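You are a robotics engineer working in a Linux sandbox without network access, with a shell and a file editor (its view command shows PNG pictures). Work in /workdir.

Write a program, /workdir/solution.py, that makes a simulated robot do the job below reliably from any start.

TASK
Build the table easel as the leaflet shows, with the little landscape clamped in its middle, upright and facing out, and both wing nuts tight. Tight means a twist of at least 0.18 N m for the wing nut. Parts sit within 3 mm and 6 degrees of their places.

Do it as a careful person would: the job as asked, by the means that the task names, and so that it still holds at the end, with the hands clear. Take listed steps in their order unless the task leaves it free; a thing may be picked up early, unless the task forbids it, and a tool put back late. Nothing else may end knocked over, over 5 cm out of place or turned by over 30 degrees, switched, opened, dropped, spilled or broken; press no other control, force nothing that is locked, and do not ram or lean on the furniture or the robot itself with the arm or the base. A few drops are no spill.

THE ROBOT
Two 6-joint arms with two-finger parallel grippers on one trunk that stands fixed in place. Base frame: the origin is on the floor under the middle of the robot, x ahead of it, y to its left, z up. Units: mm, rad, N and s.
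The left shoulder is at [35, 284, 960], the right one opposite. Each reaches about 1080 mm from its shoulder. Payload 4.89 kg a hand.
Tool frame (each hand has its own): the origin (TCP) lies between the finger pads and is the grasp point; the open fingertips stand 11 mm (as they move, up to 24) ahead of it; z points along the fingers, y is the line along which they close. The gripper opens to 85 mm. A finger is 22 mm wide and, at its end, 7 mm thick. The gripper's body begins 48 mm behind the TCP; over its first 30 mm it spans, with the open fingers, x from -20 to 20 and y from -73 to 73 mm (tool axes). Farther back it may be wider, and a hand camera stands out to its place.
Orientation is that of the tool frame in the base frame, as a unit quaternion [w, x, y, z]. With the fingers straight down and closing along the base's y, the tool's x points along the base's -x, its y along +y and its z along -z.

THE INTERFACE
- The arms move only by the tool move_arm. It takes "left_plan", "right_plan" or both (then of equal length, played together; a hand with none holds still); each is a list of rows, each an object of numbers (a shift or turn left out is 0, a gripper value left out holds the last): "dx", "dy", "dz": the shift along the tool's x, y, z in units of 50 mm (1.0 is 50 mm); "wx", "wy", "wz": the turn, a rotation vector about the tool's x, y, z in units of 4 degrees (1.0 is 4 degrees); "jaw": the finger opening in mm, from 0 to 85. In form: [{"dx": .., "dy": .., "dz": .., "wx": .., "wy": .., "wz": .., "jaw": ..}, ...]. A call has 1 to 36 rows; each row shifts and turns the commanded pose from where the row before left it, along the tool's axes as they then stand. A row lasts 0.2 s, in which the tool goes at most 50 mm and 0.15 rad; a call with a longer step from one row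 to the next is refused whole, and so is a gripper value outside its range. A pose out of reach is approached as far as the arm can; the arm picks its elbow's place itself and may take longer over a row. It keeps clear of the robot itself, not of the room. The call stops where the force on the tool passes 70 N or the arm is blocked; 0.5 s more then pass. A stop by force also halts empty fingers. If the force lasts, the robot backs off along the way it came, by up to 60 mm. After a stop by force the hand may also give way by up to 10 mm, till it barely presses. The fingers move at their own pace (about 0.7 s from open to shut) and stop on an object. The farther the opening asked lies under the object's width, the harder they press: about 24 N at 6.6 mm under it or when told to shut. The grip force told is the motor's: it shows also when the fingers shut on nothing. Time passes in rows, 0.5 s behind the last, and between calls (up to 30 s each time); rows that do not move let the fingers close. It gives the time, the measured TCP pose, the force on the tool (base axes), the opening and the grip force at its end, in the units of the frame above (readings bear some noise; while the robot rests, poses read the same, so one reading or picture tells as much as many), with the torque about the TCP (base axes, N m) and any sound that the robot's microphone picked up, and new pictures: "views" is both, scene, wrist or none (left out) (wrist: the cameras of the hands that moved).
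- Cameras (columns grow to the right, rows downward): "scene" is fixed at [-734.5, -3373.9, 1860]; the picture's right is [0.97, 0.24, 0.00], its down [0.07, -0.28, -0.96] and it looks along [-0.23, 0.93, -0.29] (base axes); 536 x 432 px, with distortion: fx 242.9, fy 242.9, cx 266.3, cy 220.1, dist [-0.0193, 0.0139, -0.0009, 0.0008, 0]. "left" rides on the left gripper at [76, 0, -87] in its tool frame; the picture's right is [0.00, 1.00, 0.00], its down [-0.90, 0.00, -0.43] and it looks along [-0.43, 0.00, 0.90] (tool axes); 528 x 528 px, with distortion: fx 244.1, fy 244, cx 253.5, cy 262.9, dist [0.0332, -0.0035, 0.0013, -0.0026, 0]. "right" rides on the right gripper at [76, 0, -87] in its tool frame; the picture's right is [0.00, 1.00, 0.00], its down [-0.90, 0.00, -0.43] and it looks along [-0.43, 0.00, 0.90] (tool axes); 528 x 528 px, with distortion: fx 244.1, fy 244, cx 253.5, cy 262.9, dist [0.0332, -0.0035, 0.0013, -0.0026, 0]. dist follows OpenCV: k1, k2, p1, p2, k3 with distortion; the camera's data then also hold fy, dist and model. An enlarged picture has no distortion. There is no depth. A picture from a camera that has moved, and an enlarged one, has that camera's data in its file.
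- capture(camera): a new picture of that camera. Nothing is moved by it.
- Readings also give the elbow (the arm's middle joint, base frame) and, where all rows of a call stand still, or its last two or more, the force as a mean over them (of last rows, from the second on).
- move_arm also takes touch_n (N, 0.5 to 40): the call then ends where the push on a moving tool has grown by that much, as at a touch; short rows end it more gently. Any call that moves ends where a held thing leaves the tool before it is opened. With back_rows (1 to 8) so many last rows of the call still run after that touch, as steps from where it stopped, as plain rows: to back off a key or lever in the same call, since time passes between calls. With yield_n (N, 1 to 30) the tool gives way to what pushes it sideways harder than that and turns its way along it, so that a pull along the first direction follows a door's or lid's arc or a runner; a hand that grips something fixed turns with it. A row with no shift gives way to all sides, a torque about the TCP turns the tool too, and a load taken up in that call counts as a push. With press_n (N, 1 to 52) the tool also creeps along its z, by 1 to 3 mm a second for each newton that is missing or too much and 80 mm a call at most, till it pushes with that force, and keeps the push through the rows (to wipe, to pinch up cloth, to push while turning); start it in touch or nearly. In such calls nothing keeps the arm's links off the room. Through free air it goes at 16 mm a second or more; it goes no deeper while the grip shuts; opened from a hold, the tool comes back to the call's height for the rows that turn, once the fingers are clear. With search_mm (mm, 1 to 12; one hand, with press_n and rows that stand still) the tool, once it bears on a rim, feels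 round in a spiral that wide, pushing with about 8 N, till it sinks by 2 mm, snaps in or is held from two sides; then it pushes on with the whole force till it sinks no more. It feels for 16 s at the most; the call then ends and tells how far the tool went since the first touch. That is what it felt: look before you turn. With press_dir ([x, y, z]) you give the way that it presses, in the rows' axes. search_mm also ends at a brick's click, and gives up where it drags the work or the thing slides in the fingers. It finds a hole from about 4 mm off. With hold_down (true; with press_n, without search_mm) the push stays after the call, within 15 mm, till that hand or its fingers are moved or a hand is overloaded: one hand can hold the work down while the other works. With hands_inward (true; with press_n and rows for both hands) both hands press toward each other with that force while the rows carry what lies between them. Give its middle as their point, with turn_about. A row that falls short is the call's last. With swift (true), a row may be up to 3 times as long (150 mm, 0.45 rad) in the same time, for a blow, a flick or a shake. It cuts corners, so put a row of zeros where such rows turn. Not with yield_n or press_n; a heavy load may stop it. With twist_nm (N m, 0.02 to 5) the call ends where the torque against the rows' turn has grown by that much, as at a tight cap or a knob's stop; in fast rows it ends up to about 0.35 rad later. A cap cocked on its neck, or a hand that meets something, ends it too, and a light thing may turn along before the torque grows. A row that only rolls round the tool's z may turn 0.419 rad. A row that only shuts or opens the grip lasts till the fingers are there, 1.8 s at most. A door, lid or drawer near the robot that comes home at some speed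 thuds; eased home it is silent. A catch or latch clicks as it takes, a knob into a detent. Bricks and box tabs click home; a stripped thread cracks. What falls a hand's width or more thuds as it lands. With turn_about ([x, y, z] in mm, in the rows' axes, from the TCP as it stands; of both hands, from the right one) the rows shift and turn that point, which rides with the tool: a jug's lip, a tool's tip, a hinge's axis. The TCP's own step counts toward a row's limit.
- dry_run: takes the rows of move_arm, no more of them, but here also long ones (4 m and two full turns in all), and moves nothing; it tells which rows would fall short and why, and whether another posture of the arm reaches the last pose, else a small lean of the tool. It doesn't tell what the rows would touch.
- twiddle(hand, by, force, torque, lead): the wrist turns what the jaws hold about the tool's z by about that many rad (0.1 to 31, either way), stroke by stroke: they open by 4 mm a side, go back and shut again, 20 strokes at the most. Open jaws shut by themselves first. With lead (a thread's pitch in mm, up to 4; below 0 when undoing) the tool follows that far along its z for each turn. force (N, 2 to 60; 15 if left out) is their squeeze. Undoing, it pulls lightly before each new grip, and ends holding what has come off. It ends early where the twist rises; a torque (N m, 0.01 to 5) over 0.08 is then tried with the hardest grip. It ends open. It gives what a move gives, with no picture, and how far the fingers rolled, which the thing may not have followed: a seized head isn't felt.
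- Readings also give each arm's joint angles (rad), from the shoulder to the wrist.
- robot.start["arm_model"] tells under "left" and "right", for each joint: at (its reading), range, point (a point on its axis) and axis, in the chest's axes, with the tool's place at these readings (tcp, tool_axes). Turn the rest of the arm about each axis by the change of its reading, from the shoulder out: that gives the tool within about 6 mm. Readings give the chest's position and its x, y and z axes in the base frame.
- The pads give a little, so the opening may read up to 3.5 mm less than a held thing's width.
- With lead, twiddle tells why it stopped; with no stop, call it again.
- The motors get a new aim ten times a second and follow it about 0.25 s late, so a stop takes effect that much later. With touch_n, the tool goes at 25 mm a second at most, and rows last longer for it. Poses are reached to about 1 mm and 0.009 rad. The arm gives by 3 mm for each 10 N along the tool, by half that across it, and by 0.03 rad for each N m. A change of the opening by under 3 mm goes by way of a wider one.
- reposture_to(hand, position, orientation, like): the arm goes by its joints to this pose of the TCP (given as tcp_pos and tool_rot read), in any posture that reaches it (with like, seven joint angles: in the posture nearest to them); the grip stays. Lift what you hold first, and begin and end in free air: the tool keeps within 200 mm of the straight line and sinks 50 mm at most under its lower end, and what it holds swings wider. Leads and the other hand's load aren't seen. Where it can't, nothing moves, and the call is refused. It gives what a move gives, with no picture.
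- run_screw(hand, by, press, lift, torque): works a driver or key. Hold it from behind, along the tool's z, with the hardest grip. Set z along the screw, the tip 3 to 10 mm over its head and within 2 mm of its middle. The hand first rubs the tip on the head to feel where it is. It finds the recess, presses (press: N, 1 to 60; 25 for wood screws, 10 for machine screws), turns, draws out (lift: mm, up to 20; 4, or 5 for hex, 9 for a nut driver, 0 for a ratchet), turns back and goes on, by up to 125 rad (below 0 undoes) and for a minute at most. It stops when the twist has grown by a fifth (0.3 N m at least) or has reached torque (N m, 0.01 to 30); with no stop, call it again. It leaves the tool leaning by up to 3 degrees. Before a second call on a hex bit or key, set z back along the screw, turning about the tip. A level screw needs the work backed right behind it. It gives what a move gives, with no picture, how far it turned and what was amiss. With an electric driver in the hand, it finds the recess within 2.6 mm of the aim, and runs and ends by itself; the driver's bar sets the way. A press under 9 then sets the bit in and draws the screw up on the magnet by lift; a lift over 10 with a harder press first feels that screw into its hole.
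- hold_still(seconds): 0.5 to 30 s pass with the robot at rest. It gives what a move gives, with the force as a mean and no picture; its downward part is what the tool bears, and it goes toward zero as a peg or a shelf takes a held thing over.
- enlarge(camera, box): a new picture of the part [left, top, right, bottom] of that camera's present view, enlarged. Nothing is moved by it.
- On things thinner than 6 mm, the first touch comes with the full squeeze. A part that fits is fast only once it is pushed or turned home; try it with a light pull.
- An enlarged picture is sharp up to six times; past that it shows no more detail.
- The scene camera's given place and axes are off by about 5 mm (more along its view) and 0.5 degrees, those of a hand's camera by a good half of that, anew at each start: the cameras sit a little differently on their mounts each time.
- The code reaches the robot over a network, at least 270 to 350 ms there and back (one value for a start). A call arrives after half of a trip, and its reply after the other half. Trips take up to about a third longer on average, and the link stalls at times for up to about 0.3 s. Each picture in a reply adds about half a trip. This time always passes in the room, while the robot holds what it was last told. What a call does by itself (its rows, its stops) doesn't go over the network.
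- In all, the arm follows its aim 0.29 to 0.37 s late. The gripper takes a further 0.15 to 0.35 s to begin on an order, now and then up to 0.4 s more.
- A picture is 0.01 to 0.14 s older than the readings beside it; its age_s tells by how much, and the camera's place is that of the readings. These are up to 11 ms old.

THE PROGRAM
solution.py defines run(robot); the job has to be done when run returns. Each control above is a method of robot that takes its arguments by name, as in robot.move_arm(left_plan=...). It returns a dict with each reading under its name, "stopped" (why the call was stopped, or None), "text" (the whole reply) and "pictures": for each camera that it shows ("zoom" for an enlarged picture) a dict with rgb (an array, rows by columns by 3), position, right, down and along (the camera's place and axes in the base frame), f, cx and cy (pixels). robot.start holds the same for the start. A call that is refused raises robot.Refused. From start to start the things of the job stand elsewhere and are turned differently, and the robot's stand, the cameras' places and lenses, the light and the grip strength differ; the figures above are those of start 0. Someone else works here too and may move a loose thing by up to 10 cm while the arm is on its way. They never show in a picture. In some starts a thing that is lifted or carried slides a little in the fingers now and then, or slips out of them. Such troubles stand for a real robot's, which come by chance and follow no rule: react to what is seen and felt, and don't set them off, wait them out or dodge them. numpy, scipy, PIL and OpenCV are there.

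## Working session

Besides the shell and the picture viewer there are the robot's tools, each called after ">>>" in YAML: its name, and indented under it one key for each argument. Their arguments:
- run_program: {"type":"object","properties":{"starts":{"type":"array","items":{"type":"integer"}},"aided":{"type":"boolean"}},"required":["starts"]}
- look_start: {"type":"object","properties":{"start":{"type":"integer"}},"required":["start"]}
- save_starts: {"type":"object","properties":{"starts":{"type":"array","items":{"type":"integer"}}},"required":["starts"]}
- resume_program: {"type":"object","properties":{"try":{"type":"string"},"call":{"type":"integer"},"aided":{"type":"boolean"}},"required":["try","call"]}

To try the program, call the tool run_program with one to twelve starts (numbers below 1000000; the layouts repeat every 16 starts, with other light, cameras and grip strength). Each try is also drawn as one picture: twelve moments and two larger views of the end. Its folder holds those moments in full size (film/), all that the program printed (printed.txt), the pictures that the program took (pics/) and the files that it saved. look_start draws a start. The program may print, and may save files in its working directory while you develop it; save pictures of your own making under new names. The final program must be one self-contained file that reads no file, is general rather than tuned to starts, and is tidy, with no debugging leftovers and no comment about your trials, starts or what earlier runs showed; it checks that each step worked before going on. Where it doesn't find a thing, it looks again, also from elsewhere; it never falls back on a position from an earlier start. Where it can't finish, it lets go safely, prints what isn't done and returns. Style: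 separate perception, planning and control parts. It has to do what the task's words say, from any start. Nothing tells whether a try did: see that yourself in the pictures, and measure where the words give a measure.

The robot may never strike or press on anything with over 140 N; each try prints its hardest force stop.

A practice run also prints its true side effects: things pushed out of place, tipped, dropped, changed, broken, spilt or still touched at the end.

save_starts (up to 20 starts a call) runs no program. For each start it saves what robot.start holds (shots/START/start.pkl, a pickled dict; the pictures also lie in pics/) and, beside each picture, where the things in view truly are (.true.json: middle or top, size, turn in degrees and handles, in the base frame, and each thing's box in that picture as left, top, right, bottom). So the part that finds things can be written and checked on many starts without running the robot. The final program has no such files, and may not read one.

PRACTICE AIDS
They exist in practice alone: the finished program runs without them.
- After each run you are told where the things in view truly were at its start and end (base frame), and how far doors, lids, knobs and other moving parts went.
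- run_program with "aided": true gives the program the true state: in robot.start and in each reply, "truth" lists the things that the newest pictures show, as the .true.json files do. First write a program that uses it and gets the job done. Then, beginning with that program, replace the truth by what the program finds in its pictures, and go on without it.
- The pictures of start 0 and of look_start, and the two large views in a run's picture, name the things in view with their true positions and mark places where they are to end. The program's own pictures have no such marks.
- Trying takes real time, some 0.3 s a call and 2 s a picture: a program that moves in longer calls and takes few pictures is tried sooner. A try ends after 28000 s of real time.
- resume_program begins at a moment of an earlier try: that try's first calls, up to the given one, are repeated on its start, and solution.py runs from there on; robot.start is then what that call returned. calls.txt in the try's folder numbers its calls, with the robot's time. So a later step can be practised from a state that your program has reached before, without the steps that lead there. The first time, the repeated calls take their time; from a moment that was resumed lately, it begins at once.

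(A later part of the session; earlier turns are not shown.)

```bash
cd /workdir && cat src/e_planning.py src/f_grips.py
```

```text
# ======================================================================================
# Planning, part 1: the arms' kinematics, clearances and routes.
# ======================================================================================

POINTING_DOWN = np.diag([1.0, -1.0, -1.0, 1.0])


def chain(a, b, count, radius):
    """Spheres (x, y, z, radius) from a to b, for one pair of points or a batch of them."""
    a, b = np.asarray(a, float), np.asarray(b, float)
    centres = np.stack([a + (b - a) * k for k in np.linspace(0, 1, count)], axis=-2)
    return np.concatenate([centres, np.full(centres.shape[:-1] + (1,), float(radius))], axis=-1)


@functools.lru_cache(maxsize=64)
def hand_spheres(opening):
    """The gripper and its camera as spheres in the tool frame."""
    tip, pad = fingertip_reach(opening), opening / 2
    spheres = [chain((0, 0, -120), (0, 0, -180), 4, 41), chain((0, -20, -67), (0, 20, -67), 3, 21),
               chain((0, -20, -90), (0, 20, -90), 3, 26), chain((-46, 0, -95), (-46, 0, -110), 2, 17),
               chain((82, 0, -100), (82, 0, -100), 1, 22), chain((45, 0, -117), (62, 0, -109), 2, 11)]
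    for side in (-1, 1):
        spheres.append(chain((-7.5, side * (pad + 3.5), tip - 3.7), (7.5, side * (pad + 3.5), tip - 3.7), 4, 3.7))
        for x in (-1, 1):
            spheres += [chain((5 * x, side * (pad + 7), tip - 15), (5 * x, side * (pad + 7), tip - 35), 3, 7),
                        chain((6 * x, side * (pad + 23), tip - 47), (6 * x, side * 58, tip - 98), 5, 10),
                        chain((11 * x, side * (pad + 9), tip - 45), (11 * x, side * 15, -75), 3, 9)]
    return np.vstack(spheres)


@functools.lru_cache(maxsize=None)
def shape_spheres(shape):
    """Points all over a part, as spheres of no size."""
    points = np.vstack([shape.corners, shape.points])
    _, picked = np.unique(np.rint(points / 14), axis=0, return_index=True)
    return np.c_[points[picked], np.zeros(len(picked))]


def carried(poses, spheres):
    """Spheres given in a moving frame, at each of its poses."""
    centres = np.einsum("nij,kj->nki", poses[:, :3, :3], spheres[:, :3]) + poses[:, None, :3, 3]
    return np.concatenate([centres, np.broadcast_to(spheres[:, 3:], centres.shape[:2] + (1,))], axis=2)


def sphere_gaps(a, b):
    """For each step, the least gap between two sets of spheres."""
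    p, q = a[..., :3], b[..., :3].swapaxes(1, 2)
    squares = (p * p).sum(axis=2, keepdims=True) + (q * q).sum(axis=1, keepdims=True) - 2 * p @ q
    return ((np.sqrt(np.abs(squares)) - b[:, None, :, 3]).min(axis=2) - a[..., 3]).min(axis=1)


class Kinematics:
    """One six-joint arm, in the posture with its elbow up and its wrist outward."""

    def __init__(self, model, chest):
        points, axes = np.array(model["point"]) + chest, np.array(model["axis"])
        across = axes[1]
        self.foot, self.side = points[0], np.sign(axes[0][2])
        self.upper = np.linalg.norm(np.cross(points[3] - points[1], across))
        self.fore = np.linalg.norm(np.cross(points[4] - points[3], across))
        self.offset = abs((points[5] - points[0]) @ across)
        self.link = abs((points[6] - points[5]) @ axes[5])
        self.hand = abs((np.array(model["tcp"]) + chest - points[5]) @ axes[6])
        self.limits = np.delete(np.array(model["range"]), 2, axis=0) + (0.04, -0.04)
        self.limits[2] = 0.22, 2.76
        self.limits[4] = 0.45, 2.48

    def forward(self, joints):
        """Tool poses and the spheres of the links, for a batch of joint angles."""
        q = np.atleast_2d(joints).T[:, :, None]
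        out = np.hstack([np.cos(q[0]), np.sin(self.side * q[0]), 0 * q[0]])
        inward = self.side * np.cross(UP, out)
        elbow = self.foot + self.upper * (np.sin(q[1]) * out + np.cos(q[1]) * UP)
        start = elbow + self.fore * (np.sin(q[1] + q[2]) * out + np.cos(q[1] + q[2]) * UP)
        pitch = q[1] + q[2] - q[3]
        link = np.cos(pitch) * out - np.sin(pitch) * UP
        z = -(np.cos(pitch) * UP + np.sin(pitch) * out) * np.sin(q[4]) + inward * np.cos(q[4])
        x = -link * np.cos(q[5]) - np.cross(z, link) * np.sin(self.side * q[5])
        second = start + self.offset * inward
        third = second + self.link * link
        poses = np.tile(np.eye(4), (len(z), 1, 1))
        poses[:, :3] = np.stack([x, np.cross(z, x), z, third + self.hand * z], axis=2)
        foot = self.foot + 0 * out
        trunk = np.hstack([chain(foot - 130 * UP, foot, 3, 68),
                           chain(foot + 138 * inward, elbow + 138 * inward, 7, 60),
                           chain(elbow, elbow + 70 * inward, 2, 62)])
        wrist = np.hstack([chain(start - 15 * inward, second, 4, 46), chain(second - 20 * link, third, 4, 46),
                           chain(third - 20 * z, third + 35 * z, 2, 45)])
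        return poses, trunk, chain(elbow, start, 9, 46), wrist

    def tool(self, joints):
        return self.forward(joints)[0][0]

    def spheres(self, joints):
        """The whole arm, roughly, with its hand and camera."""
        poses, *links = self.forward(joints)
        hand = np.vstack([chain((0, 0, -20), (0, 0, -140), 3, 70), (82, 0, -100, 25)])
        return np.vstack([link[0] for link in links] + [carried(poses, hand)[0]])

    def solve(self, pose):
        """The joint angles for a tool pose, or None where it is out of reach."""
        x, z = pose[:3, 0], pose[:3, 2]
        third = pose[:3, 3] - self.hand * z - self.foot
        radius = math.hypot(third[0], third[1])
        if radius < self.offset + 25:
            return None
        bearing = math.atan2(third[1], third[0]) - self.side * math.asin(self.offset / radius)
        out = np.array([math.cos(bearing), math.sin(bearing), 0.0])
        swing = math.acos(np.clip(self.side * (out[0] * z[1] - out[1] * z[0]), -1, 1))
        pitch = math.atan2(-z @ out, -z[2])
        link = math.cos(pitch) * out - math.sin(pitch) * UP
        ahead, high = (third - self.link * link) @ out, (third - self.link * link)[2]
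        bend = (ahead ** 2 + high ** 2 - self.upper ** 2 - self.fore ** 2) / (2 * self.upper * self.fore)
        if abs(bend) > 1:
            return None
        elbow = math.acos(bend)
        shoulder = math.atan2(ahead, high) - math.atan2(self.fore * math.sin(elbow), self.upper + self.fore * bend)
        roll = self.side * math.atan2(pose[:3, 1] @ link, -x @ link)
        joints = np.array([self.side * bearing, shoulder, elbow, shoulder + elbow - pitch, swing, roll])
        return joints if ((joints >= self.limits[:, 0]) & (joints <= self.limits[:, 1])).all() else None

    def trace(self, poses):
        """Joint angles for a row of close tool poses, as far as the arm can follow them."""
        joints = []
        for pose in poses:
            solved = self.solve(pose)
            if solved is None or joints and np.abs(solved - joints[-1]).max() > 0.5:
                break
            joints.append(solved)
        return np.array(joints)


def between(a, b, step, angle):
    """Poses from a to b, both included, at most a step (mm) and an angle (degrees) apart."""
    twist = pose_twist(inv(a) @ b)
    count = max(1, math.ceil(np.linalg.norm(twist[:3]) / step), math.ceil(np.linalg.norm(twist[3:]) / DEG / angle))
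    return [a @ twist_pose(twist * k / count) for k in range(count + 1)]


def through(poses, step, angle):
    """Poses along straight moves through these poses."""
    return poses[:1] + [pose for a, b in zip(poses, poses[1:]) for pose in between(a, b, step, angle)[1:]]


class Planner:
    """Clearances and routes for one arm, among the things of the scene and the other arm."""

    STAND = Solid(box_corners((-140, 160), (-530, 530), (745, 797)))
    MAST = chain((-40, 0, 820), (-40, 0, 1560), 12, 60)
    MARGIN = 22.0
    FOLDED = (-0.2, 1.6, 1.4, math.pi / 2)
    PARKED = np.array([-0.5, -0.3, 1.1, 0.8, math.pi / 2, 0.0])
    SWEEP = np.array([1, 1, 0.6, 0.5, 0.4, 0.2])    # about how far the hand goes with each joint, in m

    def __init__(self, hand, other, scene):
        self.hand, self.other, self.scene = hand, other, scene
        self.arm = hand.arm

    def clearance(self, joints, opening, load=None, ignore=(), other_aside=False):
        """The least gap at each set of joint angles. The load is a (shape, pose in the hand) pair."""
        poses, trunk, forearm, wrist = self.arm.forward(joints)
        hand = carried(poses, hand_spheres(opening))
        if load is not None:
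            hand = np.hstack([hand, carried(poses @ load[1], shape_spheres(load[0]))])
        moving = np.hstack([hand, wrist, forearm])
        whole = np.hstack([moving, trunk[:, 3:]])
        other = self.other.arm.spheres(self.PARKED if other_aside else self.other.joints)
        reach = (np.linalg.norm(moving[..., :2] - self.arm.foot[:2], axis=2) + moving[..., 3]).max(axis=1)
        return np.min([self.scene.gaps(moving, ignore).min(axis=1),
                       (self.scene.elbowroom if self.scene.leaflet.pose is None else math.inf) - reach,
                       (self.STAND.clearance(moving[..., :3]) - moving[..., 3]).min(axis=1) - 6,
                       sphere_gaps(whole, self.MAST[None]),
                       sphere_gaps(whole, other[None]) - 35,
                       sphere_gaps(hand, np.hstack([trunk, forearm[:, :-1]])) - 30,
                       sphere_gaps(wrist, trunk) - 20], axis=0)

    def lowest(self, joints, opening):
        """The height of the lowest point of the hand and wrist."""
        poses, _, _, wrist = self.arm.forward(joints)
        spheres = np.hstack([carried(poses, hand_spheres(opening)), wrist])
        return (spheres[..., 2] - spheres[..., 3]).min()

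    def exits(self, pose, room):
        """Ways out from a tool pose that close in on nothing, as (length, joint angles), shortest first.

        They lead back along the fingers or not, then up, and inward too where the reach demands it.
        """
        inward = unit((self.arm.foot - pose[:3, 3]) * (1, 1, 0))
        exits = {}
        for back, share in itertools.product((0, 72), (0.0, 0.3, 0.8)):
            corner = pose @ shift(z=-back)
            path = [pose @ shift(z=-step) for step in range(0, back, 12)]
            path += [shift(*(height * (UP + share * inward))) @ corner for height in range(0, 372, 12)]
            joints = self.arm.trace(path)
            if len(joints):
                gaps = room(joints)
                clear = np.logical_and.accumulate(gaps >= min(gaps[0] - 2.0, self.MARGIN)).sum()
                for steps in (0, 4, 9, 15, 22, 30):
                    if back // 12 + steps < clear:
                        exits.setdefault(back + 12 * steps, joints[:back // 12 + steps + 1])
        return sorted(exits.items(), key=first)

    def route(self, goal, opening, load=None, ignore=()):
        """Joint angles along a clear way from where the arm is to a tool pose, or None."""
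        room = functools.partial(self.clearance, opening=opening, load=load, ignore=ignore)
        starts = self.exits(self.hand.aim, room) or [(0, self.hand.joints[None])]
        ends = self.exits(goal, room)
        for (_, out), (_, back) in sorted(itertools.product(starts, ends), key=lambda pair: pair[0][0] + pair[1][0]):
            way = self.extended(out, back[-1], room)
            if way is not None:
                return np.vstack([way, back[-2::-1]])
        return self.detour([way for _, way in starts], [way for _, way in ends], room) if ends else None

    def extended(self, way, joints, room):
        """A way, led on to these joint angles, or None if that is not passable."""
        link = np.linspace(way[-1], joints, 2 + int(np.abs((joints - way[-1]) * self.SWEEP).max() / 0.02))
        return np.vstack([way[:-1], link]) if self.passable(link, room) else None

    def detour(self, starts, ends, room):
        """A route by way of scattered postures, the nearest first: ways grow from both ends till two meet."""
        random = np.random.default_rng(0)
        a, b = starts[0][0], ends[0][0]
        folded = np.r_[(a[0] + b[0]) / 2, self.FOLDED, (a[5] + b[5]) / 2]
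        stops = random.dirichlet((0.6, 0.6, 0.6), 700) @ np.array([a, b, folded]) + random.normal(0, 0.25, (700, 6))
        stops = np.clip(stops, *self.arm.limits.T)
        level = self.arm.forward(np.vstack([a, b, stops]))[0][:, 2, 2]
        stops = stops[level[2:] < level[:2].max() + 0.2]
        stops = stops[room(stops) > self.MARGIN + 10]
        for stop in sorted(stops, key=lambda stop: self.apart(a, stop) + self.apart(stop, b))[::2]:
            grown = []
            for ways in starts, ends:
                nearest = sorted(ways, key=lambda way: self.apart(way[-1], stop))[:2]
                way = next((way for way in (self.extended(way, stop, room) for way in nearest) if way is not None), None)
                if way is not None:
                    ways.append(way)
                    grown.append(way)
            if len(grown) == 2:
                return self.shortened(np.vstack([grown[0], grown[1][-2::-1]]), room)
        return None

    def shortened(self, way, room):
        """A way with its needless bends cut off."""
        for share in (0.1, 0.25, 0.4, 0.55):
            start = int(share * len(way))
            for end in range(int(0.9 * len(way)), start + 4, -max(3, len(way) // 8)):
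                cut = self.extended(way[:start + 1], way[end], room)
                if cut is not None:
                    way = np.vstack([cut, way[end + 1:]])
                    break
        return way

    def passable(self, joints, room):
        """Whether a way keeps the margin. Near its ends it may have less, but must not close in."""
        points = self.arm.forward(joints)[0][:, :3, 3]
        needed = np.full(len(joints), self.MARGIN)
        for point, gap in zip(points[[0, -1]], room(joints[[0, -1]])):
            needed = np.minimum(needed, gap - 2.0 + 0.15 * np.maximum(np.linalg.norm(points - point, axis=1) - 40, 0))
        return all((room(joints[k::4]) >= needed[k::4]).all() for k in (0, 2, 1, 3) if k < len(joints))

    def view_pose(self, target, bearing, slant, distance):
        """A tool pose whose camera sees the target from this bearing, slanted from the vertical."""
        frame = turn("z", bearing) @ POINTING_DOWN @ turn("y", -max(0.0, slant - 20))
        way = apply(turn("z", bearing) @ turn("y", slant), UP)
        return shift(*(target + distance * way - apply(frame, self.hand.mount.camera[:3, 3]))) @ frame

    def view_poses(self, target, distances, slants, bearings=range(0, 360, 30)):
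        """The clear ones of these view poses, as (tool pose, joint angles)."""
        poses = [self.view_pose(target, *spot) for spot in itertools.product(bearings, slants, distances)]
        solved = [(pose, q) for pose, q in ((pose, self.arm.solve(pose)) for pose in poses) if q is not None]
        if not solved:
            return []
        gaps = self.clearance([q for _, q in solved], 85.0, other_aside=True)
        return [pair for pair, gap in zip(solved, gaps) if gap > self.MARGIN]

    def apart(self, a, b):
        """A measure of how far the arm has to move between two sets of joint angles."""
        return float(np.abs(a - b) @ self.SWEEP)

    def travel(self, joints):
        return self.apart(self.hand.joints, joints)


# ======================================================================================
# Planning, part 2: grips, and which hand takes a part where.
# ======================================================================================

Grip = collections.namedtuple("Grip", "pose width opening cost mounts")
Carry = collections.namedtuple("Carry", "cost planner grip goal seat")

STANDOFF = 45.0    # how far back along its fingers a hand stands before and after a grip
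LIFT = 40.0        # how far a part is lifted straight up before it is carried

# How high over its seat each part must be to be clear of the easel, and from where it leaves that in view.
ENTRY = {"upright": BASE_TOP - MORTISE_FLOOR, "ledge": STUD_Z - LEDGE_Z, "canvas": LEDGE_TOP - GROOVE_FLOOR,
         "clamp": STUD_Z - SEATS["clamp"][0][2, 3], "rail": STUD_Z - RAIL_Z, "nut": STUD_Z - RAIL_Z - RAIL_TOP}
VIEWPOINT = {"ledge": (0, 0, 14), "canvas": (0, -28, 12), "clamp": (0, 0, 14), "rail": (0, -24, 14), "nut": (0, 0, 26)}
STROKE = 300       # degrees through which a hand must be free to roll over a nut


def grips_from_above(frame, width, plays, offsets, tilts, cost=0.0, best_tilt=0, flips=(0, 180), mounts=True):
    """Grips that close along the frame's y, with the fingertips down to the frame's origin."""
    grips = []
    for flip, tilt, offset, play in itertools.product(flips, tilts, offsets, plays):
        height = 6 * math.cos(tilt * DEG) + 10 * abs(math.sin(tilt * DEG))
        pose = (frame @ shift(offset, 0, height) @ turn("z", flip) @ POINTING_DOWN @ turn("y", tilt)
                @ shift(z=6 - fingertip_reach(width)))
        price = cost + abs(tilt - best_tilt) / 12 + abs(offset) / 15 + (plays[0] - play) / 10
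        grips.append(Grip(pose, width, width + play, price, mounts))
    return grips


def upright_grips():
    """Slanted grips on a lying upright, with the camera toward its foot; the steepest near its top."""
    frame = shift(0, -5, 88) @ turn("x", -90) @ turn("z", 90)
    return (grips_from_above(frame, 20, (16, 8), (0, -25, -50), (45, 35, 25, 52), best_tilt=45, flips=(0,))
            + grips_from_above(frame, 20, (16, 8), (-94,), (58, 65), -3.0, best_tilt=45, flips=(0,)))


def nut_grips():
    """Grips on a nut's hub, roughly along its wings, and on the tips of its wings."""
    grips = grips_from_above(shift(z=7) @ turn("z", 90), WINGSPAN, (14,), (0,), (0, -12, 12, -25, 25), 2.0, mounts=False)
    grips += grips_from_above(shift(z=1.8), HUB, (16, 10), (0,), (0,))
    return grips + grips_from_above(shift(z=1.8), HUB, (16, 10), (0,), (-12, 12, -25, 25), mounts=False)


GRIPS = {
    "upright": upright_grips(),
    "ledge": grips_from_above(shift(0, sum(LIP) / 2, GROOVE_FLOOR + 2), LIP[1] - LIP[0], (5.5,), (0, -5, 5), (0,))
    + grips_from_above(shift(z=5), 53, (14, 8), (0, -25, 25), (0, -20, 20, -40, 40), mounts=False),
    "canvas": grips_from_above(shift(z=CANVAS_TOP - 26), 16, (16,), (0, -20, 20, -40, 40), (0, -15, 15, -30, 30, -45, 45)),
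    "clamp": grips_from_above(shift(z=5), 53, (14, 8), (0, -12, 12), (0, -12, 12, -30, 30)),
    "rail": grips_from_above(shift(z=2), 24, (16, 8), (0, -12, 12), (0, -15, 15, -30, 30)),
    "nut": nut_grips(),
}


def corner_first(side, tilt, inset, depth):
    """An upright over its mortise, tilted (1 is the most) toward a side and away from the hand.

    The lowest corner of its foot lies by the inset within the mortise's walls, and by the depth under its rim.
    """
    return (shift(side * (10 - inset), inset - 7, ENTRY["upright"] - depth)
            @ turn("x", 11 * tilt) @ turn("y", 8 * tilt * side) @ shift(-10 * side, 7, 0))


def entry_stages(kind, seat):
    """A part's poses relative to its seat: where it is looked at, where it hovers, and on until it has entered.

    An upright fits too closely to be aimed. One corner dips in as far as it goes and slides against the walls,
    and there the upright straightens.
    """
    if kind == "upright":
        stages = ((1, 3.5, -14), (1, 3.5, -2), (1, 3.5, 2.0),
                  (1, -1.7, 3.2), (0.45, -1.7, 4.0), (0.17, -1.3, 6.5), (0, -0.7, 12))
        return [corner_first(np.sign(seat[0, 3] * seat[0, 0]), *stage) for stage in stages]
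    return [raised(shift(*VIEWPOINT[kind]), ENTRY[kind]), shift(z=ENTRY[kind] + 5), shift(z=ENTRY[kind] - 6)]


def turned_seats(kind, seat):
    """The poses of a part that come to the same thing in its seat."""
    yaws = {"upright": (0, 180), "rail": (0, 180), "nut": range(0, 360, 30)}.get(kind, (0,))
    return [seat @ turn("z", yaw) for yaw in yaws]


class Chooser:
    """Weighs the ways in which the hands could bring a part to its seat."""

    def __init__(self, scene, planners):
        self.scene, self.planners = scene, planners

    def path_cost(self, planner, poses, opening, ignore, load=None):
        """The cost of straight moves through these tool poses: less for more room and an easier posture."""
        path = through(poses, 9.0, 4.0)
        joints = planner.arm.trace(path)
        if len(joints) < len(path):
            return math.inf
        room = planner.clearance(joints, opening, load, ignore + ["table"], other_aside=True).min()
        if room < 2.0 or planner.lowest(joints, opening) < self.scene.table - 0.5:
            return math.inf
        slack = np.minimum(joints - planner.arm.limits[:, 0], planner.arm.limits[:, 1] - joints).min()
        return 4 * ramp(room, 14.0, 2.0) ** 2 + 3 * ramp(slack, 0.25, 0.0)

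    def pick_cost(self, planner, thing, pose, grip):
        """The cost of taking the thing up from a pose, or of setting it down there."""
        tool = pose @ grip.pose
        if planner.arm.solve(tool) is None or pose_slant(tool) > 67 or abs(tool[2, 1]) > 0.1:
            return math.inf
        ignore = [thing, self.scene.holder] if thing is self.scene.canvas else [thing]
        cost = self.path_cost(planner, [tool @ shift(z=-STANDOFF), tool], grip.opening, ignore)
        if cost < math.inf:
            cost += self.path_cost(planner, [tool, raised(tool, LIFT)], grip.width, ignore) / 3
        return cost + grip.cost

    def mount_cost(self, planner, thing, seat, grip):
        """The cost of bringing the thing down into its seat and of letting go there."""
        goal = self.scene.base.pose @ seat
        tool = goal @ grip.pose
        if not grip.mounts or planner.arm.solve(tool) is None:
            return math.inf
        stages = entry_stages(thing.kind, seat)
        poses = [goal @ stage @ grip.pose for stage in stages[:2] + stages[-1:]] + [tool]
        if thing.kind == "nut":
            stroke = poses[:1] + [tool @ turn("z", angle) for angle in np.linspace(0, STROKE, 4)]
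            return self.path_cost(planner, stroke, 60.0, [thing] + self.scene.easel())
        cost = self.path_cost(planner, poses, grip.width, [thing])
        if cost < math.inf:
            cost += self.retreat(planner, thing, tool, grip.opening)[0] / 2
        return cost

    def retreat(self, planner, thing, tool, opening):
        """The cost and the end of an open hand's way off a thing: back along its fingers, or else straight up."""
        back, up = tool @ shift(z=-STANDOFF), raised(tool, STANDOFF)
        cost = self.path_cost(planner, [tool, back], opening, [thing])
        return (cost, back) if cost < math.inf else (self.path_cost(planner, [tool, up], opening, [thing]) + 2, up)

    def hand_cost(self, planner):
        return 0.0 if planner.hand.calibrated else 3.0

    def mountings(self, thing, seat, holds=None):
        """For each (planner, grip) pair that can mount the thing, its cheapest way."""
        ways = []
        for planner, grip in holds or itertools.product(self.planners, GRIPS[thing.kind]):
            cost, turned = min(((self.mount_cost(planner, thing, turned, grip), turned)
                                for turned in turned_seats(thing.kind, seat)), key=first)
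            if cost < math.inf:
                ways.append(Carry(cost + self.hand_cost(planner), planner, grip, None, turned))
        return ways

    def best_pick(self, thing, pose, ways, bound=math.inf):
        """The cheapest of these ways for a thing at a pose, if one costs less than the bound. Or None."""
        best = None
        for way in sorted(ways, key=lambda way: way.cost + way.grip.cost):
            if way.cost + way.grip.cost >= bound:
                break
            cost = way.cost + self.pick_cost(way.planner, thing, pose, way.grip)
            if cost < bound:
                best, bound = way._replace(cost=cost), cost
        return best

    def free_places(self, thing, count):
        """Poses on the table that leave room around the thing, as unlike each other as can be."""
        scene, points = self.scene, shape_spheres(thing.shape)[::2]
        turns = np.array([turn("z", yaw) @ thing.rest for yaw in range(0, 360, 10)])
        places = np.vstack([shift(*spot) @ turns for spot in scene.spots(thing)])
        places = places[scene.supports(thing, places)]
        rooms = np.concatenate([scene.gaps(carried(some, points), [thing, "table"]).min(axis=1)
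                                for some in np.array_split(places, 1 + len(places) // 500)])
        places, rooms = places[rooms > 14], np.minimum(rooms[rooms > 14], 45)
        marks = carried(places, np.c_[np.eye(3) * 120, np.zeros(3)]).reshape(-1, 12)
        chosen, apart = [], np.full(len(places), 1e4)
        while len(chosen) < min(count, len(places)):
            chosen.append(np.argmax(apart * rooms))
            apart = np.minimum(apart, np.linalg.norm(marks - marks[chosen[-1]], axis=1))
        return list(places[chosen])

    def relay(self, thing, ways, picks):
        """A move of the thing, by one of the picks, to a free place from where it can be mounted. Or None."""
        drops = [pick._replace(cost=pick.cost - pick.grip.cost) for pick in picks]
        best = None
        for place in self.free_places(thing, 70) if picks else ():
            risk = max(self.scene.overhang(apply(place, thing.shape.corners)).max(), 0) / 8
            bound = best.cost - risk if best else math.inf
            onward = self.best_pick(thing, place, ways, bound - picks[0].cost)
            way = onward and self.best_pick(thing, place, drops, bound - onward.cost)
            if way:
                best = way._replace(cost=way.cost + onward.cost + risk, goal=place)
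        return best

    def picks(self, thing):
        """The cheapest few ways to take a thing up."""
        picks = [Carry(self.pick_cost(planner, thing, thing.pose, grip) + self.hand_cost(planner), planner, grip, None, None)
                 for planner, grip in itertools.product(self.planners, GRIPS[thing.kind])]
        return sorted((pick for pick in picks if pick.cost < math.inf), key=first)[:8]

    def choose(self, thing, ways):
        """The next carry of a thing: into a seat by one of these ways, or else to a better place. Or None."""
        direct = self.best_pick(thing, thing.pose, ways)
        if ways and (direct is None or direct.cost > min(way.cost + way.grip.cost for way in ways) + 8):
            relay = self.relay(thing, ways, self.picks(thing))
            if relay and (direct is None or relay.cost + 4 < direct.cost):
                return relay
        return direct

    def next_carry(self, kind):
        """Which loose part of a kind to take next and how, so that all of them get mounted most easily."""
        loose = [thing for thing in self.scene.of_kind(kind) if thing.seat is None]
        ways = [self.mountings(loose[0], seat) for seat in self.scene.open_seats(kind)]
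        plans = [[(thing, self.choose(thing, way)) for thing, way in zip(order, ways)]
                 for order in itertools.permutations(loose)]

        def cost(step):
            return 100.0 if step[1] is None else step[1].cost + 4 * (step[1].seat is None)

        return min(min(plans, key=lambda plan: sum(map(cost, plan))), key=cost)

    def onward(self, planner, may_mount):
        """Where to take the thing that a hand holds: into a seat, or else onto the table. Or None."""
        thing, grip = planner.hand.load, planner.hand.hold
        seats = self.scene.open_seats(thing.kind)
        ways = [way for seat in seats if may_mount for way in self.mountings(thing, seat, [(planner, grip)])]
        if ways:
            return min(ways, key=first)
        ways = [way for seat in seats for way in self.mountings(thing, seat)]
        relay = self.relay(thing, ways, [Carry(0.0, planner, grip, None, None)])
        drops = (Carry(self.pick_cost(planner, thing, place, grip), planner, grip, place, None)
                 for place in self.free_places(thing, 150))
        return relay or next((drop for drop in drops if drop.cost < math.inf), None)
```

```bash
cd /workdir && cat src/g_control.py src/h_looking.py
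```

```text
# ======================================================================================
# Control, part 1: one hand's moves, grip and camera.
# ======================================================================================

class Trouble(Exception):
    """A step did not work out."""


class NoWay(Trouble):
    """An arm has no clear way to where it is wanted."""


class Slipped(Trouble):
    """A part has slipped out of the fingers."""


class Askew(Trouble):
    """A part is no longer held as it was gripped."""


class Hand:
    """One arm with its gripper and camera, and its latest readings."""

    def __init__(self, robot, side):
        self.robot, self.side = robot, side
        start = robot.start
        model = start["arm_model"][side]
        self.arm = Kinematics(model, np.array(start["chest position"]))
        self.take_readings(start)
        self.aim, self.doubt = self.tool, 0.0
        self.mount = Mount(pose_from_axes(model["tool_axes"], self.tool[:3, 3]), start["pictures"][side])
        self.calibrated = False
        self.load = self.hold = None    # the part in the hand, and the grip on it as it now is

    @property
    def held(self):
        """The load's pose in the tool frame."""
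        return inv(self.hold.pose)

    def take_readings(self, reply):
        def reading(name):
            return np.array(reply[f"{self.side}_{name}"], float)

        w, x, y, z = reading("tool_rot")
        self.tool = shift(*reading("tcp_pos"))
        self.tool[:3, :3] = Rotation.from_quat([x, y, z, w]).as_matrix()
        self.joints = np.delete(reading("joint angles"), 2)
        self.opening = float(reading("finger_gap"))
        self.force = reading("mean force" if f"{self.side}_mean force" in reply else "ft_force")
        self.torque = reading("ft_torque")
        self.stopped = reply["stopped"]

    def follow(self, poses, jaw=None, **options):
        """Take the tool through the poses, one row each. Returns whether it got to the end."""
        for start in range(0, len(poses), 36):
            path = [self.aim] + poses[start:start + 36]
            steps = np.array([pose_twist(inv(a) @ b) for a, b in zip(path, path[1:])])
            rows = [dict(zip(("dx", "dy", "dz", "wx", "wy", "wz"), row))
                    for row in (steps / np.repeat([50, 4 * DEG], 3)).round(6).tolist()]
            if jaw is not None and start == 0:
                rows[0]["jaw"] = float(jaw)
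            self.take_readings(self.robot.move_arm(**{f"{self.side}_plan": rows}, **options))
            self.update_aim(path, np.abs(steps[:, :3]).sum() + 200 * np.abs(steps[:, 3:]).sum())
            if self.load:
                self.check_hold()
            if self.stopped:
                return False
        return True

    def check_hold(self):
        if self.opening < 1.5 or self.stopped_by("left the tool"):
            raise Slipped(f"the {self.load.kind} slipped out of the fingers")
        if abs(self.opening - self.hold.width) > 4.0:
            self.hold = self.hold._replace(width=self.opening, mounts=False)
            raise Askew(f"the {self.load.kind} turned in the fingers")

    def update_aim(self, path, length):
        """Keep track of the commanded pose. Each move lands a little off it, so weigh the readings in."""
        if not self.stopped and gap_between(path[-1], self.tool)[0] > 7 + 0.4 * np.linalg.norm(self.force):
            self.stopped = "short of its aim"
        if self.stopped and self.stopped_by("as was asked"):
            fine = [pose for a, b in zip(path, path[1:]) for pose in between(a, b, 0.25, 0.1)]
            self.aim = min(fine, key=lambda pose: np.dot(gap_between(pose, self.tool), (1, 2)))
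            self.doubt += 0.5
        elif self.stopped:
            self.aim, self.doubt = self.tool, 4.0
        elif length > 1e-3:
            self.aim = path[-1]
            self.doubt += 0.03 + (length / 200) ** 2
            if np.linalg.norm(self.force) < 3.0:
                gain = self.doubt / (self.doubt + 1)
                self.aim = self.aim @ twist_pose(gain * pose_twist(inv(self.aim) @ self.tool))
                self.doubt = gain

    def stopped_by(self, words):
        return words in (self.stopped or "")

    def line(self, goal, step=30.0, angle=6.0, **options):
        """A straight move, by at most a step (mm) and an angle (degrees) in each row."""
        return self.follow(between(self.aim, goal, step, angle)[1:], **options)

    def travel(self, joints, step, jaw=None):
        """Follow a route of joint angles, starting and ending softly."""
        poses = self.arm.forward(joints)[0]
        steps = np.array([gap_between(a, b) for a, b in zip(poses, poses[1:])]) / (step, step / 6)
        rows = np.r_[0, np.cumsum(steps.max(axis=1) + 1e-6)]
        count = math.ceil(rows[-1]) + 2
        pace = np.minimum(1.0, np.minimum(np.arange(count) + 1, count - np.arange(count)) / 2.0)
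        marks = np.cumsum(pace) / pace.sum() * rows[-1]
        even = np.stack([np.interp(marks, rows, angles) for angles in joints.T], axis=1)
        return self.follow(list(self.arm.forward(even)[0]), jaw)

    def feel(self, goal, force, step):
        """Move straight toward the goal until the push grows by the force. Returns how far it is still off."""
        way = unit(goal[:3, 3] - self.tool[:3, 3])
        self.line(goal, step, touch_n=force)
        return float((goal[:3, 3] - self.tool[:3, 3]) @ way)

    def grip(self, opening):
        self.follow([self.aim], jaw=opening)
        return self.opening

    def rest(self, seconds=0.6):
        """Stand still and take the mean force."""
        self.take_readings(self.robot.hold_still(seconds=seconds))
        return self.force

    def picture(self):
        return self.view(self.robot.capture(camera=self.side)["pictures"][self.side])

    def close_up(self, points, border=8.0):
        """An enlarged picture that holds these points (base frame), with a border (mm) around them."""
        local = apply(inv(self.tool @ self.mount.camera), points)
        pixels = project(self.mount.lens, local)
        size = np.array(self.mount.lens["rgb"].shape[1::-1]) - 1.0
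        border *= self.mount.lens["f"] / max(np.median(local[:, 2]), 50.0)
        low, high = np.clip(pixels.min(axis=0) - border, 0, size), np.clip(pixels.max(axis=0) + border, 0, size)
        half = np.clip((high - low).max(), size.min() / 5, size.min()) / 2
        middle = np.clip((low + high) / 2, half, size - half)
        box = np.rint(np.r_[middle - half, middle + half]).astype(int).tolist()
        return self.view(self.robot.enlarge(camera=self.side, box=box)["pictures"]["zoom"])

    def view(self, picture):
        """A picture as a view. It also tells where the tool has come to rest."""
        view = View(picture, self.mount, self.opening)
        self.tool = view.tool
        return view


class Rig:
    """Both arms in the scene. One works at a time, while the other is parked."""

    def __init__(self, robot):
        hands = [Hand(robot, side) for side in ("left", "right")]
        self.centre = np.mean([hand.tool[:3, 3] for hand in hands], axis=0)
        nearest = min(np.linalg.norm((self.centre - hand.arm.foot)[:2]) for hand in hands)
        self.scene = Scene(self.centre[2] - 25, nearest + 330)
        self.planners = [Planner(hand, other, self.scene) for hand, other in (hands, hands[::-1])]
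        self.parked = []

    def surveyor(self):
        """The planner of the arm that is nearer to the work."""
        return min(self.planners, key=lambda planner: np.linalg.norm(planner.arm.foot - self.centre))

    def park(self, planner):
        if planner not in self.parked:
            self.follow_route(planner, planner.arm.tool(planner.PARKED))
            self.parked.append(planner)

    def go(self, planner, goal, jaw=None, ignore=()):
        """Take a hand to a tool pose through free air."""
        self.park(next(other for other in self.planners if other is not planner))
        self.parked = [other for other in self.parked if other is not planner]
        self.follow_route(planner, goal, jaw, ignore)

    def follow_route(self, planner, goal, jaw=None, ignore=()):
        hand = planner.hand
        load = hand.load and (hand.load.shape, hand.held)
        route = planner.route(goal, round(max(hand.opening, jaw or 0)), load, ignore)
        if route is None:
            raise NoWay(f"the {hand.side} arm finds no clear way")
        if not hand.travel(route, 28.0 if load else 36.0, jaw):
            if not hand.stopped_by("left the tool"):
                raise NoWay(f"the {hand.side} arm was {hand.stopped}")
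            self.follow_route(planner, goal, jaw, ignore)


# ======================================================================================
# Control, part 2: taking the cameras to where they can find and follow things.
# ======================================================================================

# How far each part may sit off in its seat: shifts (mm) and turns (degrees) along its axes.
PLAY = {"upright": ((0.25, 0.25, 0.3), (0.5, 0.6, 0.7)), "ledge": ((0.6, 0.6, 0.4), (0.5, 0.3, 0.4)),
        "canvas": ((2.0, 0.7, 0.4), (1.0, 0.3, 0.5)), "clamp": ((0.6, 0.6, 0.4), (0.5, 0.3, 0.4)),
        "rail": ((1.0, 1.0, 0.4), (0.4, 0.3, 0.8)), "nut": ((0.5, 0.5, 1.0), (1.0, 1.0, 4.0))}


class Looker:
    """Keeps the scene true to the table."""

    def __init__(self, rig):
        self.rig, self.scene = rig, rig.scene
        self.vouched = None    # a thing that shows poorly from close by, but that a search found in its place

    def visit(self, planner, options, take):
        """Go to each (tool pose, joint angles) option, the nearest next, and take pictures there."""
        options, views = list(options), []
        while options:
            pose, _ = options.pop(int(np.argmin([planner.travel(joints) for _, joints in options])))
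            try:
                self.rig.go(planner, pose)
            except NoWay as trouble:
                print(trouble)
                continue
            views.append(take())
        return views

    def ring(self, planner, centre):
        """Wide views outward from over a point of the table, four ways."""
        options = []
        for bearing in range(0, 360, 90):
            for radius in (300, 220, 140):
                target = centre + apply(turn("z", bearing), (radius, 0, 0))
                poses = planner.view_poses(target, (470,), (20,), (bearing + 180, bearing + 160, bearing + 200))
                if poses:
                    options.append(poses[0])
                    break
        return self.visit(planner, options, planner.hand.picture)

    def measure_table(self, planner):
        """Two views side by side, and the level on which they agree."""
        hand, target = planner.hand, self.rig.centre - 280 * UP
        options = planner.view_poses(target, (470, 520), (20,))
        if not options:
            raise Trouble("there is no place to see the table from")
        pose, _ = min(options, key=lambda option: planner.travel(option[1]))
        inward = unit((planner.arm.foot - pose[:3, 3]) * (1, 1, 0))
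        views = []
        for spot in (pose, shift(*(110 * np.cross(UP, inward) + 15 * inward)) @ pose):
            self.rig.go(planner, spot, 85.0)
            views.append(hand.picture())
        return views, table_height(views, target)

    def find_base(self, views, centre):
        """The base, and with it the table's true height, which may lie a little off the centre's."""
        scene, base, best = self.scene, self.scene.base, (0.0, None)
        for offset in (-6, -20, 8, -34):
            scene.table = centre[2] + offset
            for _, pose in scene.candidates(base, views, centre, 400)[:2]:
                pose = fit_pose(base.shape, pose, views, sliding(base.shape, pose, 3, 1, 6))
                best = max(best, (scene.likeness(base, pose, views), pose), key=first)
            if best[0] > 0.6:
                break
        if best[0] < 0.35:
            raise Trouble("the base is not to be seen")
        base.pose = best[1]
        scene.table = base.pose[2, 3]

    def look_around_base(self, planner):
        """Wide and close views of the base from five places, as unlike as the arm can reach."""
        hand, base = planner.hand, self.scene.base
        options = planner.view_poses(base.middle, (400, 480, 560), (10, 35, 52))

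        def novelty(option):
            pose = option[0]
            return min(gap_between(pose, other)[1] + 1.5 * lean(inv(pose) @ other) for other, _ in chosen) \
                - 0.05 * np.linalg.norm(pose[:3, 3] - base.middle)

        chosen = sorted(options, key=lambda option: planner.travel(option[1]))[:1]
        while len(chosen) < min(5, len(options)):
            chosen.append(max(options, key=novelty))
        views = self.visit(planner, chosen, lambda: (hand.picture(), hand.close_up(base.corners, 20)))
        if len(views) < 2:
            raise Trouble(f"the {hand.side} hand cannot see the base")
        return zip(*views)

    def calibrate(self, planner):
        """Look at the base from several sides and correct the camera's mount. Returns the wide views."""
        scene, base, mount = self.scene, self.scene.base, planner.hand.mount
        for _ in range(3):
            wide, close = self.look_around_base(planner)
            blockers = scene.blockers(base)
            pose = fit_pose(base.shape, base.pose, wide, sliding(base.shape, base.pose, 10, 2, 12), blockers)
            pose = calibrate(mount, base.shape, pose, close, sliding(base.shape, pose, 5, 2, 5), blockers)
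            if agreement(base.shape, pose, close, blockers) > 0.6:
                scene.move_easel(pose)
                mount.table_colour = table_colour(wide, pose[:3, 3], pose[2, 3])
                planner.hand.calibrated = True
                return list(wide)
            mount.correction = np.eye(4)
            self.find_easel(wide)
        raise Trouble(f"the {planner.hand.side} hand's views of the base do not agree")

    def survey(self):
        """Find the table and all things on it."""
        scene, planner = self.scene, self.rig.surveyor()
        views, level = self.measure_table(planner)
        centre = np.r_[self.rig.centre[:2], level]
        scene.headroom = level + SHAPES["leaflet"].high[2] + 10
        views += self.ring(planner, centre)
        self.find_base(views, centre)
        views += self.calibrate(planner)
        scene.table = scene.base.pose[2, 3]
        lost = scene.find([thing for thing in scene.things if thing is not scene.holder], views, centre, 560)
        if lost:
            views += self.sweep(planner)
            scene.find(lost, views, scene.base.middle, 560)
        for thing in scene.leaflet, scene.canvas:
            if thing.pose is None:
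                raise Trouble(f"the {thing.kind} is not to be seen")
        scene.map_clutter(views)
        scene.mark_ground()

    def check_loose(self, planner, thing):
        """Fit a thing on the table anew from close by, or else search for it. Returns whether it was in its place."""
        scene, views = self.scene, [planner.hand.close_up(thing.corners)]
        freedom = sliding(thing.shape, thing.pose, 3.0, 8.0 if thing.kind == "nut" else 2.0, 0.5)
        pose = fit_pose(thing.shape, thing.pose, views, freedom, scene.blockers(thing))
        vouched, self.vouched = self.vouched, None
        if scene.likeness(thing, pose, views) > 0.36:
            scene.put(thing, pose)
        elif thing is not vouched:
            middle = thing.middle
            self.relocate(planner, thing, middle)
            self.vouched = thing if np.linalg.norm(thing.middle - middle) < 5 else None
            return False
        return True

    def look_over(self, planner, centre, count):
        """Wide views of a point of the table, from a few places as unlike as the arm can reach."""
        options = planner.view_poses(centre, (340, 430, 520), (10, 30, 45))
        chosen = sorted(options, key=lambda option: planner.travel(option[1]))[:1]

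        def novelty(option):
            eye = (option[0] @ planner.hand.mount.camera)[:3, 3]
            apart = min(np.linalg.norm(eye - (other @ planner.hand.mount.camera)[:3, 3]) for other, _ in chosen)
            return min(apart, 220) - 0.4 * np.linalg.norm(eye - centre) - 30 * planner.travel(option[1])

        while len(chosen) < min(count, len(options)):
            chosen.append(max(options, key=novelty))
        return self.visit(planner, chosen, planner.hand.picture)

    def sweep(self, planner):
        """Wide views of the whole table, from around the base."""
        return self.look_over(planner, self.scene.base.middle, 3) + self.ring(planner, self.scene.base.middle)

    def relocate(self, planner, thing, near):
        """Find a thing that is not where it was: near that point first, then all over the table."""
        scene, centre = self.scene, np.r_[near[:2], self.scene.table]
        thing.pose = None
        views = self.look_over(planner, centre, 2)
        if self.is_seated(thing, views) or not scene.find([thing], views, centre, 240):
            return
        views += self.sweep(planner)
        if not self.is_seated(thing, views) and scene.find([thing], views, scene.base.middle, 560):
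            raise Trouble(f"the {thing.kind} is lost")

    def is_seated(self, thing, views):
        """Whether a lost part has dropped into its seat; if so, that is noted."""
        scene = self.scene
        for seat in scene.open_seats(thing.kind) if thing.kind != "nut" else ():
            pose = fit_pose(thing.shape, scene.base.pose @ seat, views, freedom_in(np.eye(4), (1.5,) * 3, (1,) * 3),
                            scene.blockers())
            if scene.likeness(thing, pose, views) > scene.LIKE:
                thing.pose, thing.seat = pose, seat
                return True
        return False

    def find_easel(self, views):
        """Find the base, which is not where it was."""
        scene, parts = self.scene, self.scene.easel()
        poses = [part.pose for part in parts]
        for part in parts:
            part.pose = None
        found = scene.candidates(scene.base, views, poses[0][:3, 3], 240)
        for part, pose in zip(parts, poses):
            part.pose = pose
        if not found or found[0][0] < 0.4:
            raise Trouble("the base is lost")
        scene.move_easel(max((found[0][1], found[0][1] @ turn("z", 180)), key=lambda pose: pose[:3, 0] @ poses[0][:3, 0]))

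    def relocate_easel(self, planner):
        views = self.look_over(planner, self.scene.base.middle, 3)
        if self.fit_easel(planner.hand, views, ()) < 0.55:
            self.find_easel(views)

    def fit_load(self, hand, views):
        """Fit the held part anew, from farther off if it has slid. Returns how well it agrees with the views."""
        shape, guess = hand.load.shape, views[-1].tool @ hand.held
        turns = {"ledge": (1.0, 1.5, 0.3), "nut": (0.5, 1.5, 4.0)}.get(hand.load.kind, (0.1, 1.5, 0.1))
        best, score = guess, -1.0
        for loose in (1.0, 3.0, 7.0):
            freedom = freedom_in(inv(hand.held), (1.5 * loose, 0.7, 1.2 * loose), np.multiply(turns, (1, loose, 1)))
            pose = fit_pose(shape, guess, views, freedom)
            share = agreement(shape, pose, views)
            if share > score + 0.1:
                best, score = pose, share
            if score > 0.8:
                break
        hand.hold = hand.hold._replace(pose=inv(best) @ views[-1].tool)
        return score

    def fit_easel(self, hand, views, kinds):
        """Fit the base anew, and then the mounted parts of these kinds. Returns how well the easel agrees."""
        scene, base = self.scene, self.scene.base
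        load = [(hand.load.shape, hand.tool @ hand.held)] if hand.load else []
        blockers = scene.blockers(base) + load
        pose, score = base.pose, -1.0
        for loose in (1.0, 4.0):
            fitted = fit_pose(base.shape, base.pose, views, sliding(base.shape, base.pose, loose, loose / 2, 0.3), blockers)
            share = agreement(base.shape, fitted, views, blockers, credit=3.0)
            if share > score + 0.15:
                pose, score = fitted, share
            if score > 0.7:
                break
        scene.move_easel(pose)
        for part in scene.easel():
            if part.kind in kinds:
                blockers = scene.blockers(part) + load
                part.pose = fit_pose(part.shape, part.pose, views, freedom_in(np.eye(4), *PLAY[part.kind]), blockers)
                score = max(score, agreement(part.shape, part.pose, views, blockers) - 0.2)
        return score

    def fit_mounted(self, hand, part):
        """Fit a part that was just mounted. Returns its shift from its seat, or None if it is not to be seen there."""
        views, scene = [hand.picture()], self.scene
        self.fit_easel(hand, views, ())
        blockers, guess, score = scene.blockers(part), part.pose, -1.0
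        for loose in (1.0, 3.0, 9.0):
            shifts, turns = PLAY[part.kind]
            shifts = np.multiply(shifts, (min(loose, 4.0), 1, loose))
            pose = fit_pose(part.shape, guess, views, freedom_in(np.eye(4), shifts, turns), blockers)
            share = agreement(part.shape, pose, views, blockers)
            if share > score + 0.1:
                part.pose, score = pose, share
        return (inv(scene.base.pose) @ part.pose - part.seat)[:3, 3] if score > 0.3 else None
```

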